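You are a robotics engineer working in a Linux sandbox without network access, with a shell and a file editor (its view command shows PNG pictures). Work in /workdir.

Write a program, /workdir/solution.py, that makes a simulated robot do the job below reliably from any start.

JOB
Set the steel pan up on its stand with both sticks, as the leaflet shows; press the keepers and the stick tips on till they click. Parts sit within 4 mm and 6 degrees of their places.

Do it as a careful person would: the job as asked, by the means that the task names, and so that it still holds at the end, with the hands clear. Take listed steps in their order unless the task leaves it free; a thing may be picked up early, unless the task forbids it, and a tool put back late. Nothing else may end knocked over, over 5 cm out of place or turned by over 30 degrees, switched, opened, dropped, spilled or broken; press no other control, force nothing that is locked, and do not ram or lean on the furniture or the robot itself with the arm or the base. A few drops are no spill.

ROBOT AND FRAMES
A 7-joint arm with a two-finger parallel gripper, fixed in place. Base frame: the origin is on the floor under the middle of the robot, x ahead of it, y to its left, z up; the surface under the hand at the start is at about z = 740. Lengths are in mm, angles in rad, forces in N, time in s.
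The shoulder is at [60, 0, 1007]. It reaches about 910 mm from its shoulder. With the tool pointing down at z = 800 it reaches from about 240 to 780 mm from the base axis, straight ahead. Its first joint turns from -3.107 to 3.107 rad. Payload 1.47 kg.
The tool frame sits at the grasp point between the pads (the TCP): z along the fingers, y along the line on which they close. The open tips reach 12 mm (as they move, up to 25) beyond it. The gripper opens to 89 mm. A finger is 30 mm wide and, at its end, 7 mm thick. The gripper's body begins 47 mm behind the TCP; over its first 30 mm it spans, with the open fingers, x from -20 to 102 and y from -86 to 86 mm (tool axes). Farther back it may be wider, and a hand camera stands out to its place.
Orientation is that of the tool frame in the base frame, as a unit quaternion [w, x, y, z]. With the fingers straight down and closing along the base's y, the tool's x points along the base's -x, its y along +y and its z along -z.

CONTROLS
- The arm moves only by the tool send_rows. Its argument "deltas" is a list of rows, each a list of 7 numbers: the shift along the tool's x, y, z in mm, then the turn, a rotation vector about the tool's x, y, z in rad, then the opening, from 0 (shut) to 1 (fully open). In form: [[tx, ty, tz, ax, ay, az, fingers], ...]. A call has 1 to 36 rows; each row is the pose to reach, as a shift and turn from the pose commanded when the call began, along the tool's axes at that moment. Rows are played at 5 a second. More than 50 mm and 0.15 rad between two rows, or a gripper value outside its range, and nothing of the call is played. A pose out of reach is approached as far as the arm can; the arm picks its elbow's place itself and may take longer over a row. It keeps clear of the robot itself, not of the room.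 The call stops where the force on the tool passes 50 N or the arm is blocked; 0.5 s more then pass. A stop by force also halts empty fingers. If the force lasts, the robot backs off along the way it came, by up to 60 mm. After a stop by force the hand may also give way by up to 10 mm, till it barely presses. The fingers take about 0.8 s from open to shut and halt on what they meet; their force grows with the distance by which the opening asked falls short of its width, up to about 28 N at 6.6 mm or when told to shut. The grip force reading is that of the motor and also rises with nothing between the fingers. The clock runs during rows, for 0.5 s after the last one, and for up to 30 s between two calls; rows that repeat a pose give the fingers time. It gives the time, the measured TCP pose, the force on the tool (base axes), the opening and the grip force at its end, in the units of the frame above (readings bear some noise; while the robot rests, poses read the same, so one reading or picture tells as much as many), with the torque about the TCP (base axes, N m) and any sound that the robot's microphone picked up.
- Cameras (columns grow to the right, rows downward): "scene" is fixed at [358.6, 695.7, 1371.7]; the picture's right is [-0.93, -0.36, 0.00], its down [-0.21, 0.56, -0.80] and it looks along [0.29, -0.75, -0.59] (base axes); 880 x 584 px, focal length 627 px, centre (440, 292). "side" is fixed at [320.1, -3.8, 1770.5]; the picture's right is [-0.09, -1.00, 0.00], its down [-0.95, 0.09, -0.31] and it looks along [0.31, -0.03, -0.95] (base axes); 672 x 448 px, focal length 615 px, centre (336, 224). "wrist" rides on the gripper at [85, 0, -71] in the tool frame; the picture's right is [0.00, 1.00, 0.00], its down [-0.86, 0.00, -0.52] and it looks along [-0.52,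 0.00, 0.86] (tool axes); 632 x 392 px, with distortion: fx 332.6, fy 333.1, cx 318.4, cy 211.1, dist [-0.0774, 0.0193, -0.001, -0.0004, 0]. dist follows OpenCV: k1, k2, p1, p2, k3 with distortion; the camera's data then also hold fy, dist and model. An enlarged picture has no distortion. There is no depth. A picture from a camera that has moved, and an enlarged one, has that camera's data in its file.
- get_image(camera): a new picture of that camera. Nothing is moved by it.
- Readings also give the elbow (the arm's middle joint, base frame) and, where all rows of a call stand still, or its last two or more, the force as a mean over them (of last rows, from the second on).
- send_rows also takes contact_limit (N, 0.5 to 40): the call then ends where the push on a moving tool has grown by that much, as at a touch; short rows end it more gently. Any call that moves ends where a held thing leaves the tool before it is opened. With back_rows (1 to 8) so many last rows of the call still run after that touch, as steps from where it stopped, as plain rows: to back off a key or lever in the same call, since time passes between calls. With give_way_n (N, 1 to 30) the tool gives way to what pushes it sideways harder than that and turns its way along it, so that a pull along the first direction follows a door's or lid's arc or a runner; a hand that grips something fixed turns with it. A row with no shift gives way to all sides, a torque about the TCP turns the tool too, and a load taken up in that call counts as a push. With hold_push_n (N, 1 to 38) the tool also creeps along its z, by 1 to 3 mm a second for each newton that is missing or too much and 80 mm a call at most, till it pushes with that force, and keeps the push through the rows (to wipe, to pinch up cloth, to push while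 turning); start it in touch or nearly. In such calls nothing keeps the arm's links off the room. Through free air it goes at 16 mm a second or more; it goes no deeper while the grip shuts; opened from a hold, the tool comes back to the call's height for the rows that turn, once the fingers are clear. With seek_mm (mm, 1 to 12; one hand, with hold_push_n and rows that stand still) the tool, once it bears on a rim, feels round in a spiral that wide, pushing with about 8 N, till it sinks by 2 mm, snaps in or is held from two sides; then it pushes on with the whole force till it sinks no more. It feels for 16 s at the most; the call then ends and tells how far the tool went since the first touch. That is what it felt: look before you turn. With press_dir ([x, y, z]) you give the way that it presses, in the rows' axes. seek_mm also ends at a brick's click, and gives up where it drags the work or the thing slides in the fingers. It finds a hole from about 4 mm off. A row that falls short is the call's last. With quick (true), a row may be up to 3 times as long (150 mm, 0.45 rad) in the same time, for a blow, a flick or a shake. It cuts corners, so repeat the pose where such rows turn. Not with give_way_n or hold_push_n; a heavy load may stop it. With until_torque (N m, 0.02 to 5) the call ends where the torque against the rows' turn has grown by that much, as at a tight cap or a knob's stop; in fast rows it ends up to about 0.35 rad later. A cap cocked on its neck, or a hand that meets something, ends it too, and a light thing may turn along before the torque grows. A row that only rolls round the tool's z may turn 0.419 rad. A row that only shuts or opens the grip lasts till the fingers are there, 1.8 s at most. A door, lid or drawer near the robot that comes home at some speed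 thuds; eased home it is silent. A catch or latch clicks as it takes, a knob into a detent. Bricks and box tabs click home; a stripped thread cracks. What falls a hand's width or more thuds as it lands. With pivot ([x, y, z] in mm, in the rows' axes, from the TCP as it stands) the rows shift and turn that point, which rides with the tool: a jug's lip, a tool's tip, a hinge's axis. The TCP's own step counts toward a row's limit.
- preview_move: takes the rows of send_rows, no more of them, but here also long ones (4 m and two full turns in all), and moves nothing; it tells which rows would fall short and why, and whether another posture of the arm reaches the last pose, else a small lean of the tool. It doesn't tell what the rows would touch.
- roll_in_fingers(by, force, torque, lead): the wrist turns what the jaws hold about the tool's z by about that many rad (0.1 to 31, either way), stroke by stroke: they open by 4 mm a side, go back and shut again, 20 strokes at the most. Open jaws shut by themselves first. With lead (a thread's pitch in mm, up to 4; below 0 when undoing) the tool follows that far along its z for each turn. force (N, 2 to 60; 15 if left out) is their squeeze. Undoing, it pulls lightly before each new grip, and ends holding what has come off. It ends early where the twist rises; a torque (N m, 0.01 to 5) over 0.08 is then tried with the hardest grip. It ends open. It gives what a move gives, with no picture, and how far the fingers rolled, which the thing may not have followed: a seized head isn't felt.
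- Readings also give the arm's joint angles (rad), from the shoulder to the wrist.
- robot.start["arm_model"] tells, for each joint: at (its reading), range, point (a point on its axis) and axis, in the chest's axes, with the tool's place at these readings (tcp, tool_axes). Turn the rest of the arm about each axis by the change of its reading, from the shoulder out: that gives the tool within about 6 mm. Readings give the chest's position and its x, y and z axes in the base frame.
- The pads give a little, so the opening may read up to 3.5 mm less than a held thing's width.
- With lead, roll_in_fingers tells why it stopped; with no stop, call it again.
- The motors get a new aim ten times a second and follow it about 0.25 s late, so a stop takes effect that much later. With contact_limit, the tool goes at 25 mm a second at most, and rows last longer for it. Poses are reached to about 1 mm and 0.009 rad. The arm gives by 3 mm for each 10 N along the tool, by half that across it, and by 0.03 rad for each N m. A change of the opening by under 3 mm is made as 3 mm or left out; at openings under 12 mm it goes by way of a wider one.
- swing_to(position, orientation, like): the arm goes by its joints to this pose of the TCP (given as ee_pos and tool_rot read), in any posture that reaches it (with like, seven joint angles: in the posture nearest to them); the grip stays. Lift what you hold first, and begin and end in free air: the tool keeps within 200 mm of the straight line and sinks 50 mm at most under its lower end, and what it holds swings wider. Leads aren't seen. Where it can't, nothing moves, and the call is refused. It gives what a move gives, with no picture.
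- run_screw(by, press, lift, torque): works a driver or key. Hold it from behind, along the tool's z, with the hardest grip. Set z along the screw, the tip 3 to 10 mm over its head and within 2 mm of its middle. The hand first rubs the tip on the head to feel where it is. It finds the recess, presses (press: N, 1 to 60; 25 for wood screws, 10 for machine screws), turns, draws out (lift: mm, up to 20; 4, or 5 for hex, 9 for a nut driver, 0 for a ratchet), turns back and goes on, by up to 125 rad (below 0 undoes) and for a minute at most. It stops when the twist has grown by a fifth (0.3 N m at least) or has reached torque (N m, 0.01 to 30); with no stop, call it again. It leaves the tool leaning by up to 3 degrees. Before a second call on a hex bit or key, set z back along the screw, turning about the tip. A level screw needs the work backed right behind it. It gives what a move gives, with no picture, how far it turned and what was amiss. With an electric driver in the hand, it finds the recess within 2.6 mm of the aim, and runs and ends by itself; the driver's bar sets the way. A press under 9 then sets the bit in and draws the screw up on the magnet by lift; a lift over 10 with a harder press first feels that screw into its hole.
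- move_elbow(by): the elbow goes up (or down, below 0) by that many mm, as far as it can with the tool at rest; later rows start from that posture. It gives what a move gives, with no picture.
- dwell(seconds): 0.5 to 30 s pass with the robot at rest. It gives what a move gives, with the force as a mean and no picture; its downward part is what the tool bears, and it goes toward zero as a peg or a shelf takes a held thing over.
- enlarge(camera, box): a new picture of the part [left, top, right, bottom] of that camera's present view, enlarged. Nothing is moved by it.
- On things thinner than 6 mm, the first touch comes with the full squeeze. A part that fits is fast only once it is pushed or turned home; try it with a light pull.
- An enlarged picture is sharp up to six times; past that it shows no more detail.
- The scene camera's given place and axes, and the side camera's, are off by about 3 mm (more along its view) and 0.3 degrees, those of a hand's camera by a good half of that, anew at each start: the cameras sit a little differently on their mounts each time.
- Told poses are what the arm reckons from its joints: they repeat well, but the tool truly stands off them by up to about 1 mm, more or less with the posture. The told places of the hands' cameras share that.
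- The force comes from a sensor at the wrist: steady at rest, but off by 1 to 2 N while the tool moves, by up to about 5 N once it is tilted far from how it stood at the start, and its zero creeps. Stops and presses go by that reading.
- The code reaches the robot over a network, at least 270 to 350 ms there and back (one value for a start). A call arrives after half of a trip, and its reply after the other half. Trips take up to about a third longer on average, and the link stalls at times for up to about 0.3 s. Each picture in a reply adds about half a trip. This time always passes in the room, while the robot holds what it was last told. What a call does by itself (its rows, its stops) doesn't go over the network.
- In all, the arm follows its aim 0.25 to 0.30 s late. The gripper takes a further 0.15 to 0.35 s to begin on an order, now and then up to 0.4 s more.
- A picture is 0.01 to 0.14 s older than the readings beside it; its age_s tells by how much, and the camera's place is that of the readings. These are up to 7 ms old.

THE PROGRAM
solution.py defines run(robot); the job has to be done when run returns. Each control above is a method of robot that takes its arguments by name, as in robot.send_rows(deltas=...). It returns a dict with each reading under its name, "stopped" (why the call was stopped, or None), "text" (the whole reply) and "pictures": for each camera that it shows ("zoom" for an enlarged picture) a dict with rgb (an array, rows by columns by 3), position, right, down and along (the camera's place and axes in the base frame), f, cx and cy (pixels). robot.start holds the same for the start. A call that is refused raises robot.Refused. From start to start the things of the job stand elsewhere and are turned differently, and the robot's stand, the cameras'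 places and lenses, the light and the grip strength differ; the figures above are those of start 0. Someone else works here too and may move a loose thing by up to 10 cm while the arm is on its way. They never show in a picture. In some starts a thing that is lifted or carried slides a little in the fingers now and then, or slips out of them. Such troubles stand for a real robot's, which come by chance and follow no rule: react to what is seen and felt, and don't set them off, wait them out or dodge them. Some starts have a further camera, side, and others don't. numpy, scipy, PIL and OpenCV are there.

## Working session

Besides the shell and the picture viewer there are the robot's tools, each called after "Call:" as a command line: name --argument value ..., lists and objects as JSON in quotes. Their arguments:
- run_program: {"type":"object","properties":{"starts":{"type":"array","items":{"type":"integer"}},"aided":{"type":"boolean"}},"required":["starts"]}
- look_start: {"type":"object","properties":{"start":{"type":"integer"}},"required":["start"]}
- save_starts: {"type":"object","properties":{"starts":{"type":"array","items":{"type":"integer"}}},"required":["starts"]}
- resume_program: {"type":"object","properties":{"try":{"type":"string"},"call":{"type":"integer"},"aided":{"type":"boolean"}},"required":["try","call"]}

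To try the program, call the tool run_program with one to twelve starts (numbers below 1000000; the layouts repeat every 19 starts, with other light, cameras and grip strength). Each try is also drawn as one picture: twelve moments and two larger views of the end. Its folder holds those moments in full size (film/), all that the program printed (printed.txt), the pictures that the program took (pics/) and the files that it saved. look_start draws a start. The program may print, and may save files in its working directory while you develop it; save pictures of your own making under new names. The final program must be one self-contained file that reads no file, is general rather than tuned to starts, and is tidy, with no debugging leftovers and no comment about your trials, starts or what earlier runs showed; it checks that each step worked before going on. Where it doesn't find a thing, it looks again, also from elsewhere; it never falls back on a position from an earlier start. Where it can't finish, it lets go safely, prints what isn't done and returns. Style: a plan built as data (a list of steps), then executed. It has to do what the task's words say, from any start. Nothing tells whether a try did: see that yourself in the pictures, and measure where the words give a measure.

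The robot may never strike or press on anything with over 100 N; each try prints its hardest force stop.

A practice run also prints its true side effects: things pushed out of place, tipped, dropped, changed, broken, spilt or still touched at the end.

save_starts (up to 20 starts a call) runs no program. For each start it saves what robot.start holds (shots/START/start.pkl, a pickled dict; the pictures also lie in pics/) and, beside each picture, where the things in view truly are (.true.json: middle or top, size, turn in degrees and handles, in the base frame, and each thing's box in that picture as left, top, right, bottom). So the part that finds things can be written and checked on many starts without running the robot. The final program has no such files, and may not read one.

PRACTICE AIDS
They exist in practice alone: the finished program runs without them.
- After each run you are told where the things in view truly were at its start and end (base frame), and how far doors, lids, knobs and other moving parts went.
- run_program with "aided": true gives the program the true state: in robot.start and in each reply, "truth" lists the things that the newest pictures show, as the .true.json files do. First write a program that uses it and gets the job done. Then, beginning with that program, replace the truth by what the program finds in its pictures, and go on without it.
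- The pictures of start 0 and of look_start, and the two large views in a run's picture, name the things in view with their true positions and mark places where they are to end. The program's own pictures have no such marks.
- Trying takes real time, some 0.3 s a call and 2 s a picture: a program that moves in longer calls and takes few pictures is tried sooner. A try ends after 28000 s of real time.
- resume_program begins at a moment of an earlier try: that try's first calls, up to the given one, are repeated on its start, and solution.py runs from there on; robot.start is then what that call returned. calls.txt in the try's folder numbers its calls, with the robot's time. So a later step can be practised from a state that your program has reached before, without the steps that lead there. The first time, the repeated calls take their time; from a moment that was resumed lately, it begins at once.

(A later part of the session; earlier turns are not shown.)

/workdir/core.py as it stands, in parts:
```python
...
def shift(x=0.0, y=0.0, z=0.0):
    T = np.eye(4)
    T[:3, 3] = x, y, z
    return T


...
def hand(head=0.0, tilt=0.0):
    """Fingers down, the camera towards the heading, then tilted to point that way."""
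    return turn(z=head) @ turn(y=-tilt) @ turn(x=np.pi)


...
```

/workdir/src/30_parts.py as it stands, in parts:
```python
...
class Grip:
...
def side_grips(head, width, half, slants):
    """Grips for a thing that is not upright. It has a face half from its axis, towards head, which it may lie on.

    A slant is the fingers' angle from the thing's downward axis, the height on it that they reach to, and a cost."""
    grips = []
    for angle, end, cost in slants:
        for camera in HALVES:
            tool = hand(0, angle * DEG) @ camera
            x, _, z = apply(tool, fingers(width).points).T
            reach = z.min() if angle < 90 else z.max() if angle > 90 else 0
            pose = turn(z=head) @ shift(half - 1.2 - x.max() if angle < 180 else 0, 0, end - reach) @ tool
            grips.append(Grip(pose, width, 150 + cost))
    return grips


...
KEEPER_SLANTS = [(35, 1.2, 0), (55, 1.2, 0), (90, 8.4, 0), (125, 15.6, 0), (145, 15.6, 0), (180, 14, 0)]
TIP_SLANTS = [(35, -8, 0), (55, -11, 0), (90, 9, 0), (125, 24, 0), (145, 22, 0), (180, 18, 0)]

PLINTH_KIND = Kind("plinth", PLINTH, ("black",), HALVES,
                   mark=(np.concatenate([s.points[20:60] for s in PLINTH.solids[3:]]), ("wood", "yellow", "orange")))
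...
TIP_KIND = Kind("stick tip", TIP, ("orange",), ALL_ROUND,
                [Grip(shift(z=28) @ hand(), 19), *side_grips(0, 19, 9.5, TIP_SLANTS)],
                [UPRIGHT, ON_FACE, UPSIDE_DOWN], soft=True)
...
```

```bash
cd /workdir && cat src/55_strays.py src/60_paths.py
```

```text
# ---------------------------------------------------------------- things that have fallen or been moved

def patches(scene, kind, views):
    """The middles of the patches in space that show a kind's colours and belong to nothing known, biggest first."""
    cells, heights = GRID[::2, ::2], scene.table + np.arange(6, 150, 8)
    points = np.stack(np.broadcast_arrays(cells[..., :1], cells[..., 1:], heights), -1)
    found = np.array([view.labels_at(points.reshape(-1, 3), image)
                      for view, image in zip(views, scene.unexplained(views, False))]).reshape(-1, *points.shape[:3])
    hits = np.isin(found, codes(kind.colours)).sum(0)
    misses = (found != UNSEEN).sum(0) - hits
    weight = np.where(hits > 1, hits >= 3 * misses, 0.3 * (hits > misses) * (heights == heights[0]))
    weight *= scene.ground[::2, ::2, None]
    groups, count = ndimage.label(weight > 0, np.ones((3, 3, 3)))
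    sizes = ndimage.sum(weight, groups, np.arange(1, count + 1))
    usual = len(kind.shape.skin[0]) * np.clip(kind.shape.size / 12, 3, 7) ** 2 / 80
    for group in np.argsort(-np.minimum(sizes, usual ** 2 / sizes))[:3]:
        if sizes[group] > usual / 25:
            yield np.average(points[groups == group + 1], 0, weight[groups == group + 1])


def outline_fits(scene, kind, centre, views):
    """Some poses near a point, best first, in which a kind of thing stays within its colours in all the views."""
    rng, maps = np.random.default_rng(0), []
    for image in scene.unexplained(views, False):
        own, unseen = [ndimage.distance_transform_edt(~np.isin(image, codes(c))) for c in (kind.colours, ["unseen"])]
        maps.append(np.minimum(own, unseen + 4))
    inner = [Shape(solid).skin[1] for solid in kind.shape.solids]
    sample = np.concatenate([rng.choice(points, 20 if number else 50) for number, points in enumerate(inner)])
    sample -= kind.shape.middle
    rests = {id(rest): rest for rest in (UPRIGHT, *kind.rests)}.values()
    starts = np.array([shift(*centre) @ turn(z=a * DEG) @ rest for rest in rests for a in range(0, 360, 30)])

    def misfit(poses):
        points = np.einsum("nij,kj->nki", poses[:, :3, :3], sample) + poses[:, None, :3, 3]
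        cost = np.maximum(scene.table - points[..., 2], 0).max(1)
        cost += 60 / kind.shape.size * (1 - np.sum(poses[:, 2, :3] * starts[:, 2, :3], 1)) * 20
        for view, distance in zip(views, maps):
            pixels = np.clip(np.rint(view.project(points.reshape(-1, 3))), 0, view.size - 1).astype(int)
            scale = np.linalg.norm(centre - view.pose[:3, 3]) / view.focal[0]
            off = np.where(view.inside(pixels, 1), distance[pixels[:, 1], pixels[:, 0]], 4) * scale
            cost += np.sqrt(1 + off).reshape(len(poses), -1).mean(1) * 6 / len(views)
        return cost

    poses, costs = starts.copy(), misfit(starts)
    for size in np.geomspace(1, 0.04, 400):
        step = rng.normal(size=6) * (rng.random(6) < 0.5) * ([5 + kind.shape.size / 15] * 3 + [0.25] * 3)
        tried = poses @ twist(step * size)
        new = misfit(tried)
        poses[new < costs], costs = tried[new < costs], np.minimum(new, costs)
    kept = []
    for pose in poses[np.argsort(costs)]:
        if all(np.trace((inv(other) @ pose @ T)[:3, :3]) < 2.3 for other in kept for T in kind.turns):
            kept.append(pose)
    return [pose @ shift(*-kind.shape.middle) for pose in kept[:8]]


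def settled(thing, table):
    """A thing's pose with a face exactly level, and exactly on the table, if it is nearly so."""
    pose, middle = thing.pose, thing.middle
    if len(thing.kind.turns) > 2:
        pose = pose @ turn(z=np.arctan2(-pose[2, 1], -pose[2, 0]))
    face = pose[:3, :3] @ unit(np.rint(pose[2, :3]))
    if np.linalg.norm(np.cross(face, UP)) * thing.kind.shape.size < 4:
        pose = shift(*middle) @ turn(*np.cross(face, UP)) @ shift(*-middle) @ pose
    height = apply(pose, thing.kind.shape.points)[:, 2].min() - table
    return shift(z=-height) @ pose if height < 2.5 else pose


def identify(scene, kind, centre, views):
    """The thing near a point, in whatever way it lies, or None if the views don't bear one out."""
    options = []
    for pose in outline_fits(scene, kind, centre, views):
        thing = Thing(kind, pose)
        for spread in (3, 1.5):
            angle = spread * min(0.06, 2 / kind.shape.size)
            thing.pose, support, merit = scene.fit(thing, views, [spread] * 3 + [angle] * 3, 3 * spread, shift(*thing.middle))
        if kind.mark:
            merit *= 1 + thing.mark_shown(views)
        if support > 0.7 and scene.shows(thing, views) > 0.5:
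            options.append((merit, thing))
    if not options:
        return None
    thing = max(options, key=lambda option: option[0])[1]
    thing.pose = settled(thing, scene.table)
    return thing


# ---------------------------------------------------------------- keeping clear and within reach

def wrist_of(T):
    """Where the forearm ends for this pose of the tool."""
    axis = T[:3, 2]
    point = T[:3, 3] - 247 * axis
    out = point - SHOULDER - (point - SHOULDER) @ axis * axis
    return point - 76 * out / np.linalg.norm(out)


def wrist_joints(T):
    """About how the wrist's joints stand with the elbow up: the forearm's twist, the bend and the hand's roll."""
    axis, wrist = T[:3, 2], wrist_of(T) - SHOULDER
    for _ in range(2):
        length, outward = np.linalg.norm(wrist), unit(wrist * [1, 1, 0])
        pitch = np.arcsin(wrist[2] / length) - np.arccos(min(1, (length ** 2 + 34700) / (702 * length))) - 0.223
        forearm = np.cos(pitch) * outward + np.sin(pitch) * UP
        out = unit(forearm - forearm @ axis * axis)
        wrist = T[:3, 3] - 247 * axis - 76 * out - SHOULDER
    under = np.sin(pitch) * outward - np.cos(pitch) * UP
    return (np.arccos(np.clip(unit(axis - forearm @ axis * forearm) @ under, -1, 1)),
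            np.arccos(np.clip(forearm @ axis, -1, 1)), np.arccos(np.clip(out @ T[:3, 0], -1, 1)))


def cramp(T):
    """How much a pose strains the wrist's joints; from 1 on it is too much."""
    forearm, bend, roll = wrist_joints(T)
    return max(0, (forearm - 1.4) / 0.6, (0.25 - bend) / 0.25, (roll - 2.4) / 0.4) + roll / 50


def overreach(T):
    """By how much a pose is too far from the robot, or too near to it."""
    arm = wrist_of(T) - SHOULDER
    inward = max(0.0, -unit(arm[:2]) @ T[:2, 2])
    return max(0.0, np.linalg.norm(arm) + 40 * inward - 643, 280 - np.linalg.norm(T[:2, 3]))


def bearing(T):
    return np.arctan2(*(wrist_of(T) - SHOULDER)[1::-1])


def pulled_in(T, by):
    return shift(-by * np.cos(bearing(T)), -by * np.sin(bearing(T))) @ T


def turned(T, like, pivot):
    """The pose T, turned about a point in the tool's frame till it is oriented like another."""
    return shift(*apply(T, pivot) - apply(like, pivot)) @ like


def unwound(A, B, pivot):
    """Poses from A to B along which the pivot goes straight and the hand rolls the way that its last joint can."""
    head, goal = [bearing(T) + wrap(np.arctan2(T[0, 1], -T[1, 1]) - bearing(T)) for T in (A, B)]
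    return [turned(shift(*apply(B, pivot) * s - apply(A, pivot) * s) @ A,
                   turn(z=head + (goal - head) * s) @ between(turn(z=-head) @ A, turn(z=-goal) @ B, s), pivot)
            for s in np.linspace(0, 1, 2 + int(2 * abs(goal - head)))[1:]]


def ways(A, B, pivot):
    """Ways from A to B: out towards the robot, across on a slope or at some height, and in again."""
    low, top = sorted((A[2, 3], B[2, 3]))
    for pulls in ((0, 0), (70, 0), (0, 70), (70, 70), (140, 0), (0, 140), (140, 70), (140, 140), (210, 0), (210, 70)):
        first, last = [pulled_in(T, by) for T, by in zip((A, B), pulls)]
        for first in (first, turned(first, B, pivot)) if pulls[0] else (first,):
            yield [A, *unwound(A, first, pivot), *unwound(first, last, pivot), B]
            for height in (low, *(top + np.array([0, 20, 45, 70, 100, 135, 175, 220]))):
                over = [shift(z=height - T[2, 3]) @ T for T in (first, last)]
                out, back = [max(pair, key=lambda T: T[2, 3]) for pair in zip((first, last), over)]
                yield [A, *unwound(A, out, pivot), over[0], *unwound(*over, pivot), back, B]


class Room:
    """Tells how clear of the things around it the hand is, with a load (shape, pose in the tool) if it has one."""

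    def __init__(self, points, table, opening, load=None):
        self.points, self.table = points, table
        boxes = [(s.at, s) for s in (*fingers(opening).solids, *knuckles(opening), *HAND_BODY)]
        boxes += [(load[1] @ s.at, s) for s in load[0].solids] if load else []
        self.frames = np.array([inv(T @ shift(*(s.low + s.high) / 2)) for T, s in boxes])
        self.halves = np.array([(s.high - s.low) / 2 for _, s in boxes])
        self.pivot = apply(load[1], load[0].middle) if load else np.zeros(3)
        self.tips = fingers(opening).points
        self.bulk = np.concatenate([s.points for s in (*knuckles(opening), *HAND_BODY)]
                                   + ([apply(load[1], load[0].points)] if load else []))
        corners = np.concatenate([apply(T @ inv(s.at), s.points) for T, s in boxes])
        self.low, self.high = corners.min(0) - 30, corners.max(0) + 30

    def gap(self, T):
        """The least distance to anything, up to 30 mm; below 0 where they would meet."""
        local = apply(inv(T), self.points)
        local = local[((local > self.low) & (local < self.high)).all(1)]
        beyond = np.abs(self.frames[:, :3, :3] @ local.T + self.frames[:, :3, 3:]) - self.halves[..., None]
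        gaps = np.linalg.norm(np.maximum(beyond, 0), axis=1) + np.minimum(beyond.max(1), 0)
        wrist = wrist_of(T)
        forearm = SHOULDER + 120 * UP - wrist
        high = self.points[self.points[:, 2] > wrist[2] - 130] - wrist
        along = np.clip(high @ forearm / (forearm @ forearm), 0, 1)
        return min(gaps.min(initial=30), np.linalg.norm(high - along[:, None] * forearm, axis=1).min(initial=82) - 52,
                   apply(T, self.bulk)[:, 2].min() - self.table)

    def strain(self, T):
        """How bad a pose is to work in; infinite if it can't be used."""
        if T[2, 2] > -0.45 or abs(T[2, 1]) > 0.65 or apply(T, self.tips)[:, 2].min() < self.table - 1.5:
            return np.inf
        over, joints = overreach(T), cramp(T)
        gap = self.gap(T) if over < 6 and joints < 1 else -np.inf
        if gap < -1.5:
            return np.inf
        return 0.2 * max(0, 14 - gap) ** 2 + 100 * (gap < 0.5) + 25 * over + 100 * joints + 100 * abs(T[2, 1])

    def route(self, A, B, toll=0.0):
        """The best way from A to B that keeps clear; toll is what each mm of height adds to the cost of a mm."""
        def price(way):
            points = np.array([apply(T, self.pivot) for T in way])
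            heights = (points[1:, 2] + points[:-1, 2]) / 2 - points[:, 2].min()
            return np.linalg.norm(np.diff(points, axis=0), axis=1) @ (1 + toll * heights)

        ends = [(T[:3, 3], self.gap(T) - 1.5, overreach(T) + 1) for T in (A, B)]
        best, chosen = 8000.0, None
        for way in sorted(ways(A, B, self.pivot), key=price):
            cost = price(way)
            for T in divide(way, 18, 0.15) if cost < best else ():
                wanted = min(25, *[gap + 0.15 * np.linalg.norm(T[:3, 3] - at) for at, gap, _ in ends])
                gap = self.gap(T)
                cost += 0.3 * max(0, wanted - gap) ** 2 + 8000 * (gap < min(wanted, 3))
                cost += 300 * max(0, overreach(T) - max(over for _, _, over in ends)) + 1000 * max(0, cramp(T) - 1)
                if cost >= best:
                    break
            if cost < best:
                best, chosen = cost, way
        if chosen is None:
            raise Trouble("there is no clear way")
        return [T for before, T in zip(chosen, chosen[1:]) if not np.allclose(before, T)] or [B]
```

```bash
cd /workdir && cat src/65_moves.py src/70_job.py
```

```text
# ---------------------------------------------------------------- choosing how to take a part

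LIFT, HOVER = 38.0, 10.0


@dataclass(eq=False)
class Move:
    """The next move of a part: to its seat, or else to a rest from which it can be taken better."""
    cost: float
    part: Thing
    grip: Grip
    opening: float               # of the fingers on their way to it
    start_turn: np.ndarray       # the part's own turns that suit the grip at the two ends
    end_turn: np.ndarray
    rest: np.ndarray = None


class Planner:
    """Finds the move that leaves the hand most room; a failed grip is the less likely to be chosen again."""

    def __init__(self, scene):
        self.scene = scene
        self.tried = []

    def strains(self, kind, poses, slack, rise, skip):
        """For a part at each pose and each grip: the least strain over the part's turns, and the turn that gives it."""
        points = self.scene.obstacles(*skip)
        rooms = {width: Room(points, self.scene.table, width + slack) for width in {grip.width for grip in kind.grips}}
        table = np.full((len(poses), len(kind.grips), len(kind.turns)), np.inf)
        for p, g, t in np.ndindex(table.shape):
            tool, room = poses[p] @ kind.turns[t] @ kind.grips[g].pose, rooms[kind.grips[g].width]
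            table[p, g, t] = room.strain(tool)
            if np.isfinite(table[p, g, t]):
                table[p, g, t] += room.strain(shift(z=rise) @ tool) + max(0, 5 - room.gap(tool @ shift(z=-30))) ** 2
        return table.min(2), table.argmin(2)

    def rests(self, part):
        """Poses in which a part could be laid on the bare table: a few roomy spots for each way and direction."""
        kind, clearance, spots = part.kind, self.scene.clearance(part), GRID[::6, ::6].reshape(-1, 2)
        remote = np.abs(np.linalg.norm(spots, axis=1) - 520) / 6 + np.linalg.norm(spots - part.middle[:2], axis=1) / 20
        for rest, angle in product(kind.rests, range(0, 360, 30)):
            if angle and abs(rest[2, 2]) > 0.5 and len(kind.turns) > 2:
                continue
            pose = turn(z=angle * DEG) @ kind.resting(rest)
            room = clearance[cells_of(spots[:, None] + apply(pose, kind.shape.skin[0][::3])[:, :2])].min(1)
            cost = np.where(room > 20, remote - np.minimum(room, 70), np.inf)
            for _ in range(3):
                if np.isfinite(cost.min()):
                    spot = spots[cost.argmin()]
                    yield shift(*spot, self.scene.table + 1) @ pose
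                    cost[np.linalg.norm(spots - spot, axis=1) < 130] = np.inf

    def takes(self, part):
        """For each grip: what it costs to take the part by it, the part's turn for that, and the opening."""
        kind, options = part.kind, []
        for slack, cost in ((18, 0), (9, 30)):
            strains, turns = self.strains(kind, [part.pose], slack, LIFT, [part])
            options.append([(strain + cost + grip.cost + 60 * self.tried[:-1].count(grip), kind.turns[turn_index], grip.width + slack)
                            for strain, turn_index, grip in zip(strains[0], turns[0], kind.grips)])
        return [min(both, key=lambda option: option[0]) for both in zip(*options)]

    def next_move(self, part, home, depth, skip):
        """The best move for a part that is to end at home; skip are things that the hand may come close to there."""
        kind, takes = part.kind, self.takes(part)
        here = np.array([take[0] for take in takes])
        (there,), (end_turns,) = self.strains(kind, [home], 8, depth + HOVER, [part, *skip])
        g = np.argmin(here + there)
        if here[g] + there[g] < 520:
            return Move(here[g] + there[g], part, kind.grips[g], takes[g][2], takes[g][1], kind.turns[end_turns[g]])
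        rests = list(self.rests(part))
        if rests:
            costs, turns = self.strains(kind, rests, 18, LIFT, [part])
            taking = costs + [grip.cost for grip in kind.grips]
            onward = (taking + there).min(1)
            onward = np.minimum(onward, (taking + (costs + onward[:, None]).min(0)).min(1) + 200)
            onward += [np.linalg.norm(rest[:3, 3] - part.middle) / 10 for rest in rests]
            total = here + costs + onward[:, None] + 200
            r, h = np.unravel_index(total.argmin(), total.shape)
            if total[r, h] < here[g] + there[g]:
                return Move(total[r, h], part, kind.grips[h], takes[h][2], takes[h][1], kind.turns[turns[r, h]], rests[r])
        return Move(here[g] + there[g], part, kind.grips[g], takes[g][2], takes[g][1], kind.turns[end_turns[g]])


# ---------------------------------------------------------------- the job

@dataclass(eq=False)
class Step:
    """One part to be let down into, over or onto its place."""
    name: str
    kind: Kind
    seat: np.ndarray             # where it ends, on the plinth
    depth: float                 # how far it goes in
    hosts: tuple = ()            # the seats of the parts whose tops it goes on
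    slack: float = 4.0           # how far short of its seat it may be let go
    clicks: bool = False
    from_front: float = 0.0      # how far it is slid in level, between its hosts


SIDES = ("right", "left")
PLAN = [
    *[Step(f"{side} fork post", POST_KIND, T, 32) for side, T in zip(SIDES, SOCKETS)],
    Step("brace", BRACE_KIND, shift(z=52), 134, tuple(SOCKETS)),
    Step("pan", PAN_KIND, shift(z=20 + SLOT_FLOOR + 3.5 - PIN_HEIGHT), 26, tuple(SOCKETS), slack=12, from_front=135),
    *[Step(f"{side} keeper", KEEPER_KIND, T @ shift(z=POST_HEIGHT - 11.5), 11.5, (T,), slack=5, clicks=True)
      for side, T in zip(SIDES, SOCKETS)],
    *[Step(f"{side} stick", STICK_KIND, T, 30) for side, T in zip(SIDES, HOLDERS)],
    *[Step(f"{side} stick tip", TIP_KIND, T @ shift(z=STICK_HEIGHT - 16.3), 16.3, (T,), slack=7.5, clicks=True)
      for side, T in zip(SIDES, HOLDERS)],
]
ATTEMPTS = 14
SURVEY = [shift(570, y, 1080) @ hand(0, 28 * DEG) for y in (-280, 0, 280)]
SECOND_SURVEY = [shift(x, y, 1050) @ hand(np.arctan2(y, x), tilt * DEG)
                 for x, y, tilt in ((380, 330, 20), (640, 200, 35), (400, 0, 20), (640, -200, 35), (380, -330, 20))]
PARK = pulled_in(SURVEY[1], 80)
NUDGES = [(0, 0), (0, 0), (2, 0), (-2, 0), (0, 2), (0, -2)]
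SLIDING = (0.6, 0.6, 5, 0.012, 0.06, 0.012)
PLINTH_SPREAD = (1.5, 1.5, 0.5, 0.002, 0.002, 0.008)


class DeadEnd(Trouble):
    """A trouble that trying again won't mend."""


class Worker:
    def __init__(self, robot):
        self.arm = Arm(robot)
        self.scene = Scene(self.arm)
        self.stale = True        # whether the table has to be looked over before the next move
        self.move = None         # the move under way, while its part is in the hand
        self.grasp = None        # the part's pose in the tool frame when it was taken or last slid
        self.hold = None         # the same as last seen
        self.origin = None       # where it was taken from

    # ---- moving

    def room(self, opening, *skip):
        part = self.move and self.move.part
        return Room(self.scene.obstacles(part, *skip), self.scene.table, opening, part and (part.kind.shape, self.hold))

    def holding(self):
        return self.arm.width > (self.arm.opening + 0.6 if self.move.part.kind.soft else self.move.grip.width * 0.6)

    def mind_part(self):
        if self.move and not self.holding():
            part, self.move = self.move.part, None
            self.scene.things.remove(part)
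            raise Trouble(f"the {part.kind.name} has left the fingers")

    def go(self, *poses, **options):
        stopped = self.arm.move(*poses, **options)
        self.mind_part()
        if stopped:
            raise Trouble(stopped)

    def unwind(self, room):
        """Bring the arm back to its usual posture, high over the table."""
        arm = self.arm
        if arm.move(*room.route(arm.aim, PARK)):
            arm.move(shift(z=max(0, PARK[2, 3] - arm.aim[2, 3])) @ arm.aim)
        if arm.pose[2, 3] > PARK[2, 3] - 80:
            arm.swing(PARK)

    def travel(self, goal, opening=None):
        room = self.room(max(self.arm.width, opening or 0))
        if abs(self.arm.joints[2]) > 1.2 and not self.move:
            self.unwind(room)
        self.arm.opening = self.arm.opening if opening is None else opening
        self.go(*room.route(self.arm.aim, goal, 0.015 if self.move else 0.0), step=25 if self.move else 40)

    # ---- looking

    def begin(self):
        arm, scene = self.arm, self.scene
        arm.swing(pulled_in(SURVEY[0 if arm.pose[1, 3] < 0 else -1], 80))
        views = [scene.look()]
        arm.grip(25)
        scene.calibrate([*views, scene.look()])

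    def look_around(self, kind):
        """Survey the table, and again from other places unless the things of this kind all stand ready."""
        scene, views = self.scene, []
        for poses in (SURVEY, SECOND_SURVEY):
            for pose in poses if poses[0][1, 3] * self.arm.aim[1, 3] > 0 else poses[::-1]:
                self.travel(pose, FULL_OPENING)
                views.append(scene.look())
            if not scene.find_plinth(views):
                continue
            scene.survey(views)
            for other in filter(scene.missing, COUNTS):
                for centre in patches(scene, other, views):
                    if scene.missing(other) and self.inspect(other, centre):
                        scene.map_clutter(views)
            in_order = not scene.missing(kind) and all(part.pose[2, 2] > 0.9 for part in scene.loose(kind))
            if in_order or poses is SECOND_SURVEY and scene.loose(kind):
                self.stale = False
                return
        raise DeadEnd(f"the {kind.name} or the plinth is nowhere to be seen")

    def inspect(self, kind, centre):
        """Look at a place closely from several sides, and add the thing of this kind that lies there, if any."""
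        scene, room, options, views = self.scene, self.room(FULL_OPENING), [], []
        across = np.cross(unit(centre * [1, 1, 0]), UP)
        for head, tilt, distance in product(range(0, 360, 30), (0, 20, 40), 0.65 * kind.shape.size + np.array([135, 190, 260])):
            tool = turn(*across * tilt * DEG) @ hand(head * DEG)
            along = (tool @ scene.mount)[:3, 2]
            tool = shift(*centre - distance * along) @ tool @ shift(*-scene.mount[:3, 3])
            if along[2] < -0.6 and room.gap(tool) > 15:
                options.append((room.strain(tool) + distance / 4, along, tool))
        for _ in range(4):
            costs = [cost + sum(200 * np.exp(-8 * np.sum((along - view.pose[:3, 2]) ** 2)) for view in views)
                     for cost, along, _ in options]
            if np.isfinite(min(costs, default=np.inf)):
                self.travel(options[np.argmin(costs)][2], FULL_OPENING)
                views.append(scene.look())
        thing = views and identify(scene, kind, centre, views)
        if thing:
            scene.things.append(thing)
        return thing

    def hosts(self, step):
        return [t for seat in step.hosts for t in self.scene.mounted() if np.allclose(t.seat, seat)]

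    def sight_part(self, view):
        """Find how the part sits in the fingers, where it may have slid."""
        scene, part, pads = self.scene, self.move.part, view.tool @ shift(z=15)
        held = (1, 0.6, 1, 0.012, np.clip(part.kind.shape.size / 4000, 0.015, 0.04), 0.012)
        part.pose = view.tool @ self.grasp
        best, slid = 5 + 1.2 * scene.fit(part, [view], held, 8, pads)[2], None
        level = shift(*pads[:3, 3]) @ turn(z=np.arctan2(-pads[0, 1], pads[1, 1]))
        for slide in (4, 14, 26):
            part.pose = shift(z=-slide) @ view.tool @ self.grasp
            pose, support, merit = scene.fit(part, [view], SLIDING, 20, level)
            if merit > best and support > 0.7:
                best, slid = merit, inv(view.tool) @ pose
        self.grasp = self.grasp if slid is None else slid
        part.pose = view.tool @ self.grasp
        scene.locate(part, [view], held, 8, pads)
        self.hold = inv(view.tool) @ part.pose

    def sight_plinth(self, view):
        """Bring the plinth's pose up to date; false only if it ought to show well in this view and doesn't."""
        scene, plinth = self.scene, self.scene.plinth
        return (view.inside(view.project(apply(plinth.pose, PLINTH.skin[0]))).mean() < 0.2
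                or scene.locate(plinth, [view], PLINTH_SPREAD, 5) or scene.fit(plinth, [view], PLINTH_SPREAD, 5)[2] > -12)

    def sight_place(self, step, view):
        """Find the part's poses at the mouth of its place and at home."""
        scene, drifts = self.scene, []
        if not self.sight_plinth(view):
            raise Trouble("the plinth is not where it was")
        for host in self.hosts(step):
            host.pose = scene.seated(host, host.seat)
            scene.locate(host, [view], (0.4, 0.4, 0.5, 0.01, 0.01, 0.015), 4)
            top = [0, 0, host.kind.shape.size]
            drifts.append(apply(inv(scene.plinth.pose) @ host.pose, top) - apply(host.seat, top))
        drift = np.mean(drifts, 0) if drifts else np.zeros(3)
        skew = (drifts[0][1] - drifts[-1][1]) / 224 if drifts else 0.0
        mouth = scene.plinth.pose @ shift(*drift[:2], step.depth) @ step.seat @ turn(z=skew)
        return mouth, scene.plinth.pose @ step.seat

    def sits(self, step, part):
        """Whether a part is in its place, as far as is known; one that clicks home may still stand proud."""
        miss = untwist(inv(self.scene.seated(part, step.seat)) @ part.pose)
        return (np.linalg.norm(miss[:2]) < 5 and abs(miss[2]) < (step.slack if step.clicks else 4)
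                and np.linalg.norm(miss[3:5]) < (15 if step.clicks else 6) * DEG)

    def check(self, step, part):
        """Make sure that the part sits in its place, looking again from elsewhere if need be; returns the part."""
        scene = self.scene
        for back in (0, 50):
            if back:
                self.arm.move(pulled_in(shift(z=back) @ self.arm.aim, 25))
            view = scene.look()
            self.sight_plinth(view)
            part.pose = scene.seated(part, step.seat)
            if scene.locate(part, [view], (2, 2, 3, 0.012, 0.012, 0.02), 9) and self.sits(step, part):
                return part
        scene.things.remove(part)
        part = self.inspect(step.kind, part.middle)
        if not part or not self.sits(step, part):
            raise Trouble(f"the {step.name} doesn't sit in its place")
        return part

    # ---- handling

    def pick(self, move):
        arm, part, grip = self.arm, move.part, move.grip
        part.pose = part.pose @ move.start_turn
        near = 48 if part.racked or part.kind is PAN_KIND else 28
        above = part.pose @ grip.pose @ shift(z=-near - 45)
        self.travel(pulled_in(above, 2 * overreach(above)), move.opening)
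        for back, reach in ((near, 8), (0, 4)):
            spread, frame = (STANDING_LOOSE, None) if part.racked else (LYING_FLAT, shift(*part.middle))
            if not self.scene.locate(part, [self.scene.look()], spread, reach, frame):
                self.scene.things.remove(part)
                raise Trouble(f"the {part.kind.name} is not where it was")
            if back:
                self.go(part.pose @ grip.pose @ shift(z=-back), step=15)
        tool = part.pose @ grip.pose
        if arm.move(tool @ shift(z=2 - near), tool, step=3, contact_limit=4):
            if np.linalg.norm((arm.pose - tool)[:3, 3]) > 4:
                raise Trouble(f"the fingers don't get to the {part.kind.name}")
            arm.move(shift(z=1) @ arm.aim)
        arm.grip(grip.width - 2.5 if part.kind.soft else 0)
        for _ in range(4):
            if part.kind.soft and not arm.opening + 0.6 < arm.width < grip.width + 1:
                arm.grip(arm.opening)
        self.move, self.origin = move, part.pose
        self.grasp = self.hold = inv(grip.pose)
        if not self.holding() or arm.width > grip.width + 2:
            self.move = None
            raise Trouble(f"the fingers closed to {arm.width} mm on the {part.kind.name}")
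        self.go(shift(z=LIFT) @ arm.aim, step=6)

    def line_up(self, step):
        """Bring the part over its place, looking at both; returns the tool's poses at the mouth and at home."""
        for _ in range(4):
            view = self.scene.look()
            self.sight_part(view)
            mouth, home = [T @ self.move.end_turn @ inv(self.hold) for T in self.sight_place(step, view)]
            goal, points = shift(z=HOVER) @ mouth, apply(self.hold, step.kind.shape.points)
            if (np.abs(apply(goal, points) - apply(self.arm.aim, points)).max(0) < [1, 1, 3]).all():
                break
            self.go(shift(z=max(0, goal[2, 3] - self.arm.aim[2, 3])) @ self.arm.aim, goal, step=3)
        return mouth, home

    def lower(self, mouth, home, limit):
        """Let the part down till it bears on something; returns how far short of home that is."""
        inside = between(mouth, home, 6 / (mouth[2, 3] - home[2, 3]))
        rows = divide([self.arm.aim, shift(z=HOVER - 2) @ mouth, inside], 1.7)
        rows += divide([inside, shift(z=4) @ home], 40) + divide([shift(z=4) @ home, shift(z=-4 - limit) @ home], 1.5)
        self.arm.play(rows, contact_limit=limit)
        self.mind_part()
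        return self.arm.pose[2, 3] - home[2, 3]

    def push_on(self, home):
        """Grip a soft part hard now that it has met its place, and push it on; returns whether it went."""
        arm, touch = self.arm, self.arm.pose[2, 3]
        arm.grip(0)
        arm.move(pulled_in(shift(z=-16) @ home, 2.5), step=2, contact_limit=15)
        self.mind_part()
        return arm.clicked or arm.pose[2, 3] < touch - 3.5

    def insert(self, step):
        plinth = self.scene.plinth.pose
        for front in (step.from_front, 0) if step.from_front else (0,):
            self.travel(plinth @ shift(0, -front, step.depth + HOVER + 8) @ step.seat @ self.move.end_turn @ inv(self.hold))
        self.arm.clicked = False
        for number, nudge in enumerate(NUDGES):
            mouth, home = [shift(*nudge) @ T for T in self.line_up(step)]
            short = self.lower(mouth, home, 4 if step.kind.soft else 14 if number else 8)
            if step.kind.soft and short < step.depth + 3 and self.push_on(home) or short < step.slack:
                return
            self.go(shift(z=HOVER) @ mouth, step=4)
        raise Trouble(f"the {step.name} doesn't go in")

    def set_down(self, pose):
        """Let the part down till it stands at this pose, on the table or in the rack."""
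        self.travel(shift(z=LIFT) @ pose @ inv(self.hold))
        for nudge in NUDGES:
            self.sight_part(self.scene.look())
            home = shift(*nudge) @ pose @ inv(self.hold)
            self.go(shift(z=LIFT) @ home, step=4)
            self.arm.move(shift(z=-10) @ home, step=2, contact_limit=4)
            if self.arm.pose[2, 3] < home[2, 3] + 8 or nudge is NUDGES[-1]:
                return
            self.go(shift(z=LIFT) @ home, step=4)

    def let_go(self):
        """Open the fingers a little and draw them back."""
        arm = self.arm
        if self.move:
            self.move.part.pose, self.move = arm.pose @ self.hold, None
        arm.grip(min(FULL_OPENING, arm.width + 8))
        arm.move(arm.aim @ shift(z=-60), step=8, contact_limit=8)

    def press(self, step, part):
        """Push the part home with the shut fingertips, harder each time till it clicks."""
        arm, room = self.arm, self.room(0, part)
        top = apply(part.pose, [0, 0, part.kind.shape.points[:, 2].max() + tip_depth(0)])
        touch = min((shift(*top) @ hand(a * DEG) for a in range(0, 360, 15)), key=room.strain)
        self.travel(shift(z=15) @ touch, 0)
        for force in (20, 40, 40):
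            # the arm gives outward under the push, so the push slants inward
            arm.move(shift(z=3) @ touch, pulled_in(shift(z=-force - 8) @ touch, 0.12 * (force + 8)),
                     step=2, contact_limit=force)
            self.go(shift(z=6) @ touch, step=4)
            if arm.clicked:
                break
        self.go(shift(z=60) @ touch, step=10)
        if not arm.clicked:
            raise Trouble(f"the {step.name} doesn't click")

    # ---- the steps

    def choose(self, step, planner):
        """The best next move of any part that would do; one that has fallen over comes first."""
        scene = self.scene
        home, skip = scene.plinth.pose @ step.seat, self.hosts(step) if step.from_front else []
        moves = [planner.next_move(part, home, step.depth, skip) for part in scene.loose(step.kind)]
        move = min(moves, key=lambda m: m.cost + np.linalg.norm(m.part.middle - home[:3, 3]) / 20 + 1000 * m.part.pose[2, 2])
        if not np.isfinite(move.cost):
            raise Trouble(f"the {step.kind.name} can't be taken where it lies")
        planner.tried.append(move.grip)
        return move

    def perform(self, step, planner):
        """Bring a step on by one move; returns whether it is done."""
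        scene = self.scene
        if self.stale or not scene.loose(step.kind):
            self.look_around(step.kind)
        part = next((part for part in scene.loose(step.kind) if self.sits(step, part)), None)
        if not part:
            move = self.choose(step, planner)
            self.pick(move)
            if move.rest is not None:
                self.set_down(move.rest @ move.end_turn)
                self.let_go()
                scene.things.remove(move.part)
                self.stale = not self.inspect(step.kind, move.part.middle)
                return False
            self.insert(step)
            self.let_go()
            part = self.check(step, move.part)
        if step.clicks and not self.arm.clicked:
            self.press(step, part)
            part = self.check(step, part)
        part.seat = step.seat
        return True

    def recover(self):
        """Get the hand free after a trouble."""
        self.stale = True
        if self.move:
            try:
                self.go(shift(z=LIFT) @ self.arm.aim, step=6)
                self.set_down(self.origin)
            except Trouble as trouble:
                print(f"Putting it back: {trouble}")
        self.let_go()

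    def achieve(self, step):
        planner = Planner(self.scene)
        for _ in range(ATTEMPTS):
            try:
                if self.perform(step, planner):
                    return True
            except Trouble as trouble:
                print(f"{step.name}: {trouble}")
                if isinstance(trouble, DeadEnd):
                    return False
                self.recover()
        return False

    def park(self):
        try:
            self.travel(PARK, FULL_OPENING)
        except Trouble as trouble:
            print(f"The hand stays where it is: {trouble}")


def run(robot):
    worker = Worker(robot)
    worker.begin()
    left = list(PLAN)
    while left and worker.achieve(left[0]):
        left.pop(0)
    worker.park()
    print("Not done: " + ", ".join(step.name for step in left) if left else "Done.")
```

```bash
cd /workdir && cat t_mc.py && cat build.sh && cat inj.sh && cat summ.sh && cat rec.sh && ls runs | tail -30
```

```text
"""how often a part dropped near its carry can be taken"""
import sys; sys.dont_write_bytecode = True
from t_det import *
from scipy.spatial import cKDTree
from multiprocessing import Pool
import pickle, os
def cases(s, n, seed=0):
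    sc, views, T = scene(s); rng = np.random.default_rng(s + seed); out = []
    for step in PLAN:
        part = sc.loose(step.kind)[0]; home = sc.plinth.pose @ step.seat; a = part.middle; k = step.kind
        if k is not PAN_KIND:
            pts = sc.obstacles(part); tree = cKDTree(pts); pl = sc.plinth.pose; got = 0
            while got < n:
                xy = (a + (home[:3, 3] - a) * rng.random())[:2] + rng.normal(size=2) * 60
                pose = shift(*xy, sc.table) @ turn(z=rng.random() * 6.3) @ k.resting(k.rests[rng.integers(len(k.rests))])
                loc = apply(inv(pl) @ pose, k.shape.middle)
                if PLAN.index(step) > 3 and np.hypot(*loc[:2]) < 80: continue
                if abs(loc[0]) < 164 and abs(loc[1]) < 57: pose = shift(z=19.5) @ pose
                P = apply(pose, k.shape.skin[0]); P = P[P[:, 2] > P[:, 2].min() + 5]
                if tree.query(P)[0].min() < 3.5 or not sc.ground[cells_of(P)].all(): continue
                if any(((q > s_.low + 1) & (q < s_.high - 1)).all(1).any() for t in sc.things if t is not part for s_ in t.kind.shape.solids[:1] for q in [apply(inv(t.pose), P)]): continue
                got += 1; part.pose = pose; yield sc, step, part, loc
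        part.pose, part.seat = home, step.seat
def draw(sc, part):
    im = np.full((200, 200, 3), 255, np.uint8); P = sc.obstacles(part); P = P[np.argsort(P[:, 2])]
    def px(p): return (100 - (p[:, 1::-1] - part.middle[1::-1]) * 0.8).astype(int)
    for q, z in zip(px(P), P[:, 2]): cv2.circle(im, tuple(map(int, q)), 2, [int(np.clip(200 - (z - 740) * 1.1, 0, 255))] * 3, -1)
    for q in px(apply(part.pose, part.kind.shape.skin[0])): cv2.circle(im, tuple(map(int, q)), 1, (0, 0, 255), -1)
    cv2.circle(im, tuple(map(int, px(part.pose[None, :3, 3])[0])), 3, (255, 0, 0), -1)
    cv2.putText(im, '%s r%.0f z%.0f %s' % (part.kind.name[-4:], np.linalg.norm(part.middle[:2]), part.middle[2] - 740, 'UFE'[[2, 0, 1].index(np.abs(part.pose[2, :3]).argmax())]), (2, 12), 0, .45, (0, 128, 0)); im[0] = im[:, 0] = 0
    return im
def one(s):
    R = []
    for sc, step, part, loc in cases(s, int(sys.argv[1])):
        c = min(t[0] for t in Planner(sc).takes(part)); R.append((s, step.kind.name, part.middle, loc, part.pose[2, :3], c, None if np.isfinite(c) else draw(sc, part)))
    return R
if __name__ == '__main__':
    t0 = time.time(); R = sum(Pool(2).map(one, range(20, 32)), [])
    for k in COUNTS:
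        r = [x for x in R if x[1] == k.name]; bad = [x for x in r if not np.isfinite(x[5])]
        if r: print(k.name, len(bad), '/', len(r))
    print(time.time() - t0); ims = [x[6] for k in COUNTS for x in R if x[1] == k.name and x[6] is not None][:63]; ims += [ims[0] * 0] * (-len(ims) % 9)
    cv2.imwrite('/tmp/a.png', np.vstack([np.hstack(ims[i:i + 9]) for i in range(0, len(ims), 9)]))
cd /workdir; cat src/*.py > core.py
if [ "$1" = final ]; then cp core.py solution.py; else cat core.py dev.py $1 > solution.py; fi
(cd /tmp && python3 -c "import sys; sys.path.insert(0,'/workdir'); sys.dont_write_bytecode=True; import solution")
sed "s/@WANT@/$1/" /workdir/inject.py > /tmp/inj.py; bash /workdir/build.sh /tmp/inj.py
#!/bin/bash
# summ.sh NNN : compact digest of the logs of one run_program call
for d in $(ls -d /workdir/runs/$1_start* | sort -t t -k3 -n); do
  echo "== ${d##*/} short:$(grep SHORT $d/log.txt | awk '{printf " %.0f",$2}') snaps $(grep -c 'heard.*snap' $d/log.txt) maxF $(grep -o 'F \[[^]]*\]' $d/log.txt | tr -d 'F[],' | awk '{f=sqrt($1*$1+$2*$2+$3*$3); if(f>m)m=f} END{printf "%.0f",m}')"
  grep -E " NO |heard|stopped|reach|TROUBLE in (pick|insert|check|press|look|put|recover)" $d/log.txt | grep -v -E "sup 0.00|touch|snap" | sed -E 's/ M \[[^]]*\]//' | cut -c1-${2:-170} | head -${3:-8}
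done
#!/bin/bash
# rec.sh RUN : what happened around each trouble
grep -E "DROPPED|SLID|IDENT|TRUTH|PATCHES|TROUBLE in perform|REST|chose grip .* cost ([1-9][0-9][0-9]|inf)|SITS.*False|SHORT [1-9][0-9]" /workdir/runs/$1/log.txt | grep -v -E "PATCHES.*\[\]$" | sed -E 's/ M \[[^]]*\]//; s/ +/ /g; s/array//g; s/\.0([],])/\1/g; s/\.([] ])/\1/g' | cut -c1-${2:-200}
021_start14
021_start17
021_start6
022_start0
022_start1
022_start2
023_start1
024_start2
025_start2
026_start2
027_start2
028_start2
029_start2
030_start2
031_start2
032_start2
033_start3
033_start4
033_start5
034_start32
034_start33
034_start34
034_start35
034_start36
034_start37
035_start33
036_start14
036_start17
036_start2
036_start6
```

```bash
cd /workdir && python3 - <<'E'
import re
p='src/30_parts.py'; s=open(p).read()
s=s.replace('''    """Grips for a thing that is not upright. It has a face half from its axis, towards head, which it may lie on.

    A slant is the fingers' angle from the thing's downward axis, the height on it that they reach to, and a cost."""''','''    """Grips from aslant, with which the fingers stay short of a plane that lies half from the axis, towards head.

    A slant is the fingers' angle from the thing's downward axis, the height on it that they reach to, and a cost."""''')
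s=s.replace('''TIP_SLANTS = [(35, -8, 0), (55, -11, 0), (90, 9, 0), (125, 24, 0), (145, 22, 0), (180, 18, 0)]
''','''TIP_SLANTS = [(35, -8, 0), (55, -11, 0), (90, 9, 0), (125, 24, 0), (145, 22, 0), (180, 18, 0)]
STANDING_SLANTS = [(20, 2, 0), (40, 2, 20), (58, 2, 40), (122, 19, 40), (140, 19, 20), (160, 19, 0)]
''')
s=s.replace('''[Grip(shift(z=28) @ hand(), 19), *side_grips(0, 19, 9.5, TIP_SLANTS)],''','''[Grip(shift(z=28) @ hand(), 19), *side_grips(0, 19, 9.5, TIP_SLANTS),
                 *side_grips(0, 19, 23, STANDING_SLANTS)],''')
open(p,'w').write(s)
E
bash build.sh && python3 t_mc.py 6
```

```text
brace 3 / 72
fork post 4 / 144
stick 9 / 144
keeper 27 / 144
stick tip 14 / 144
87.77595686912537
```

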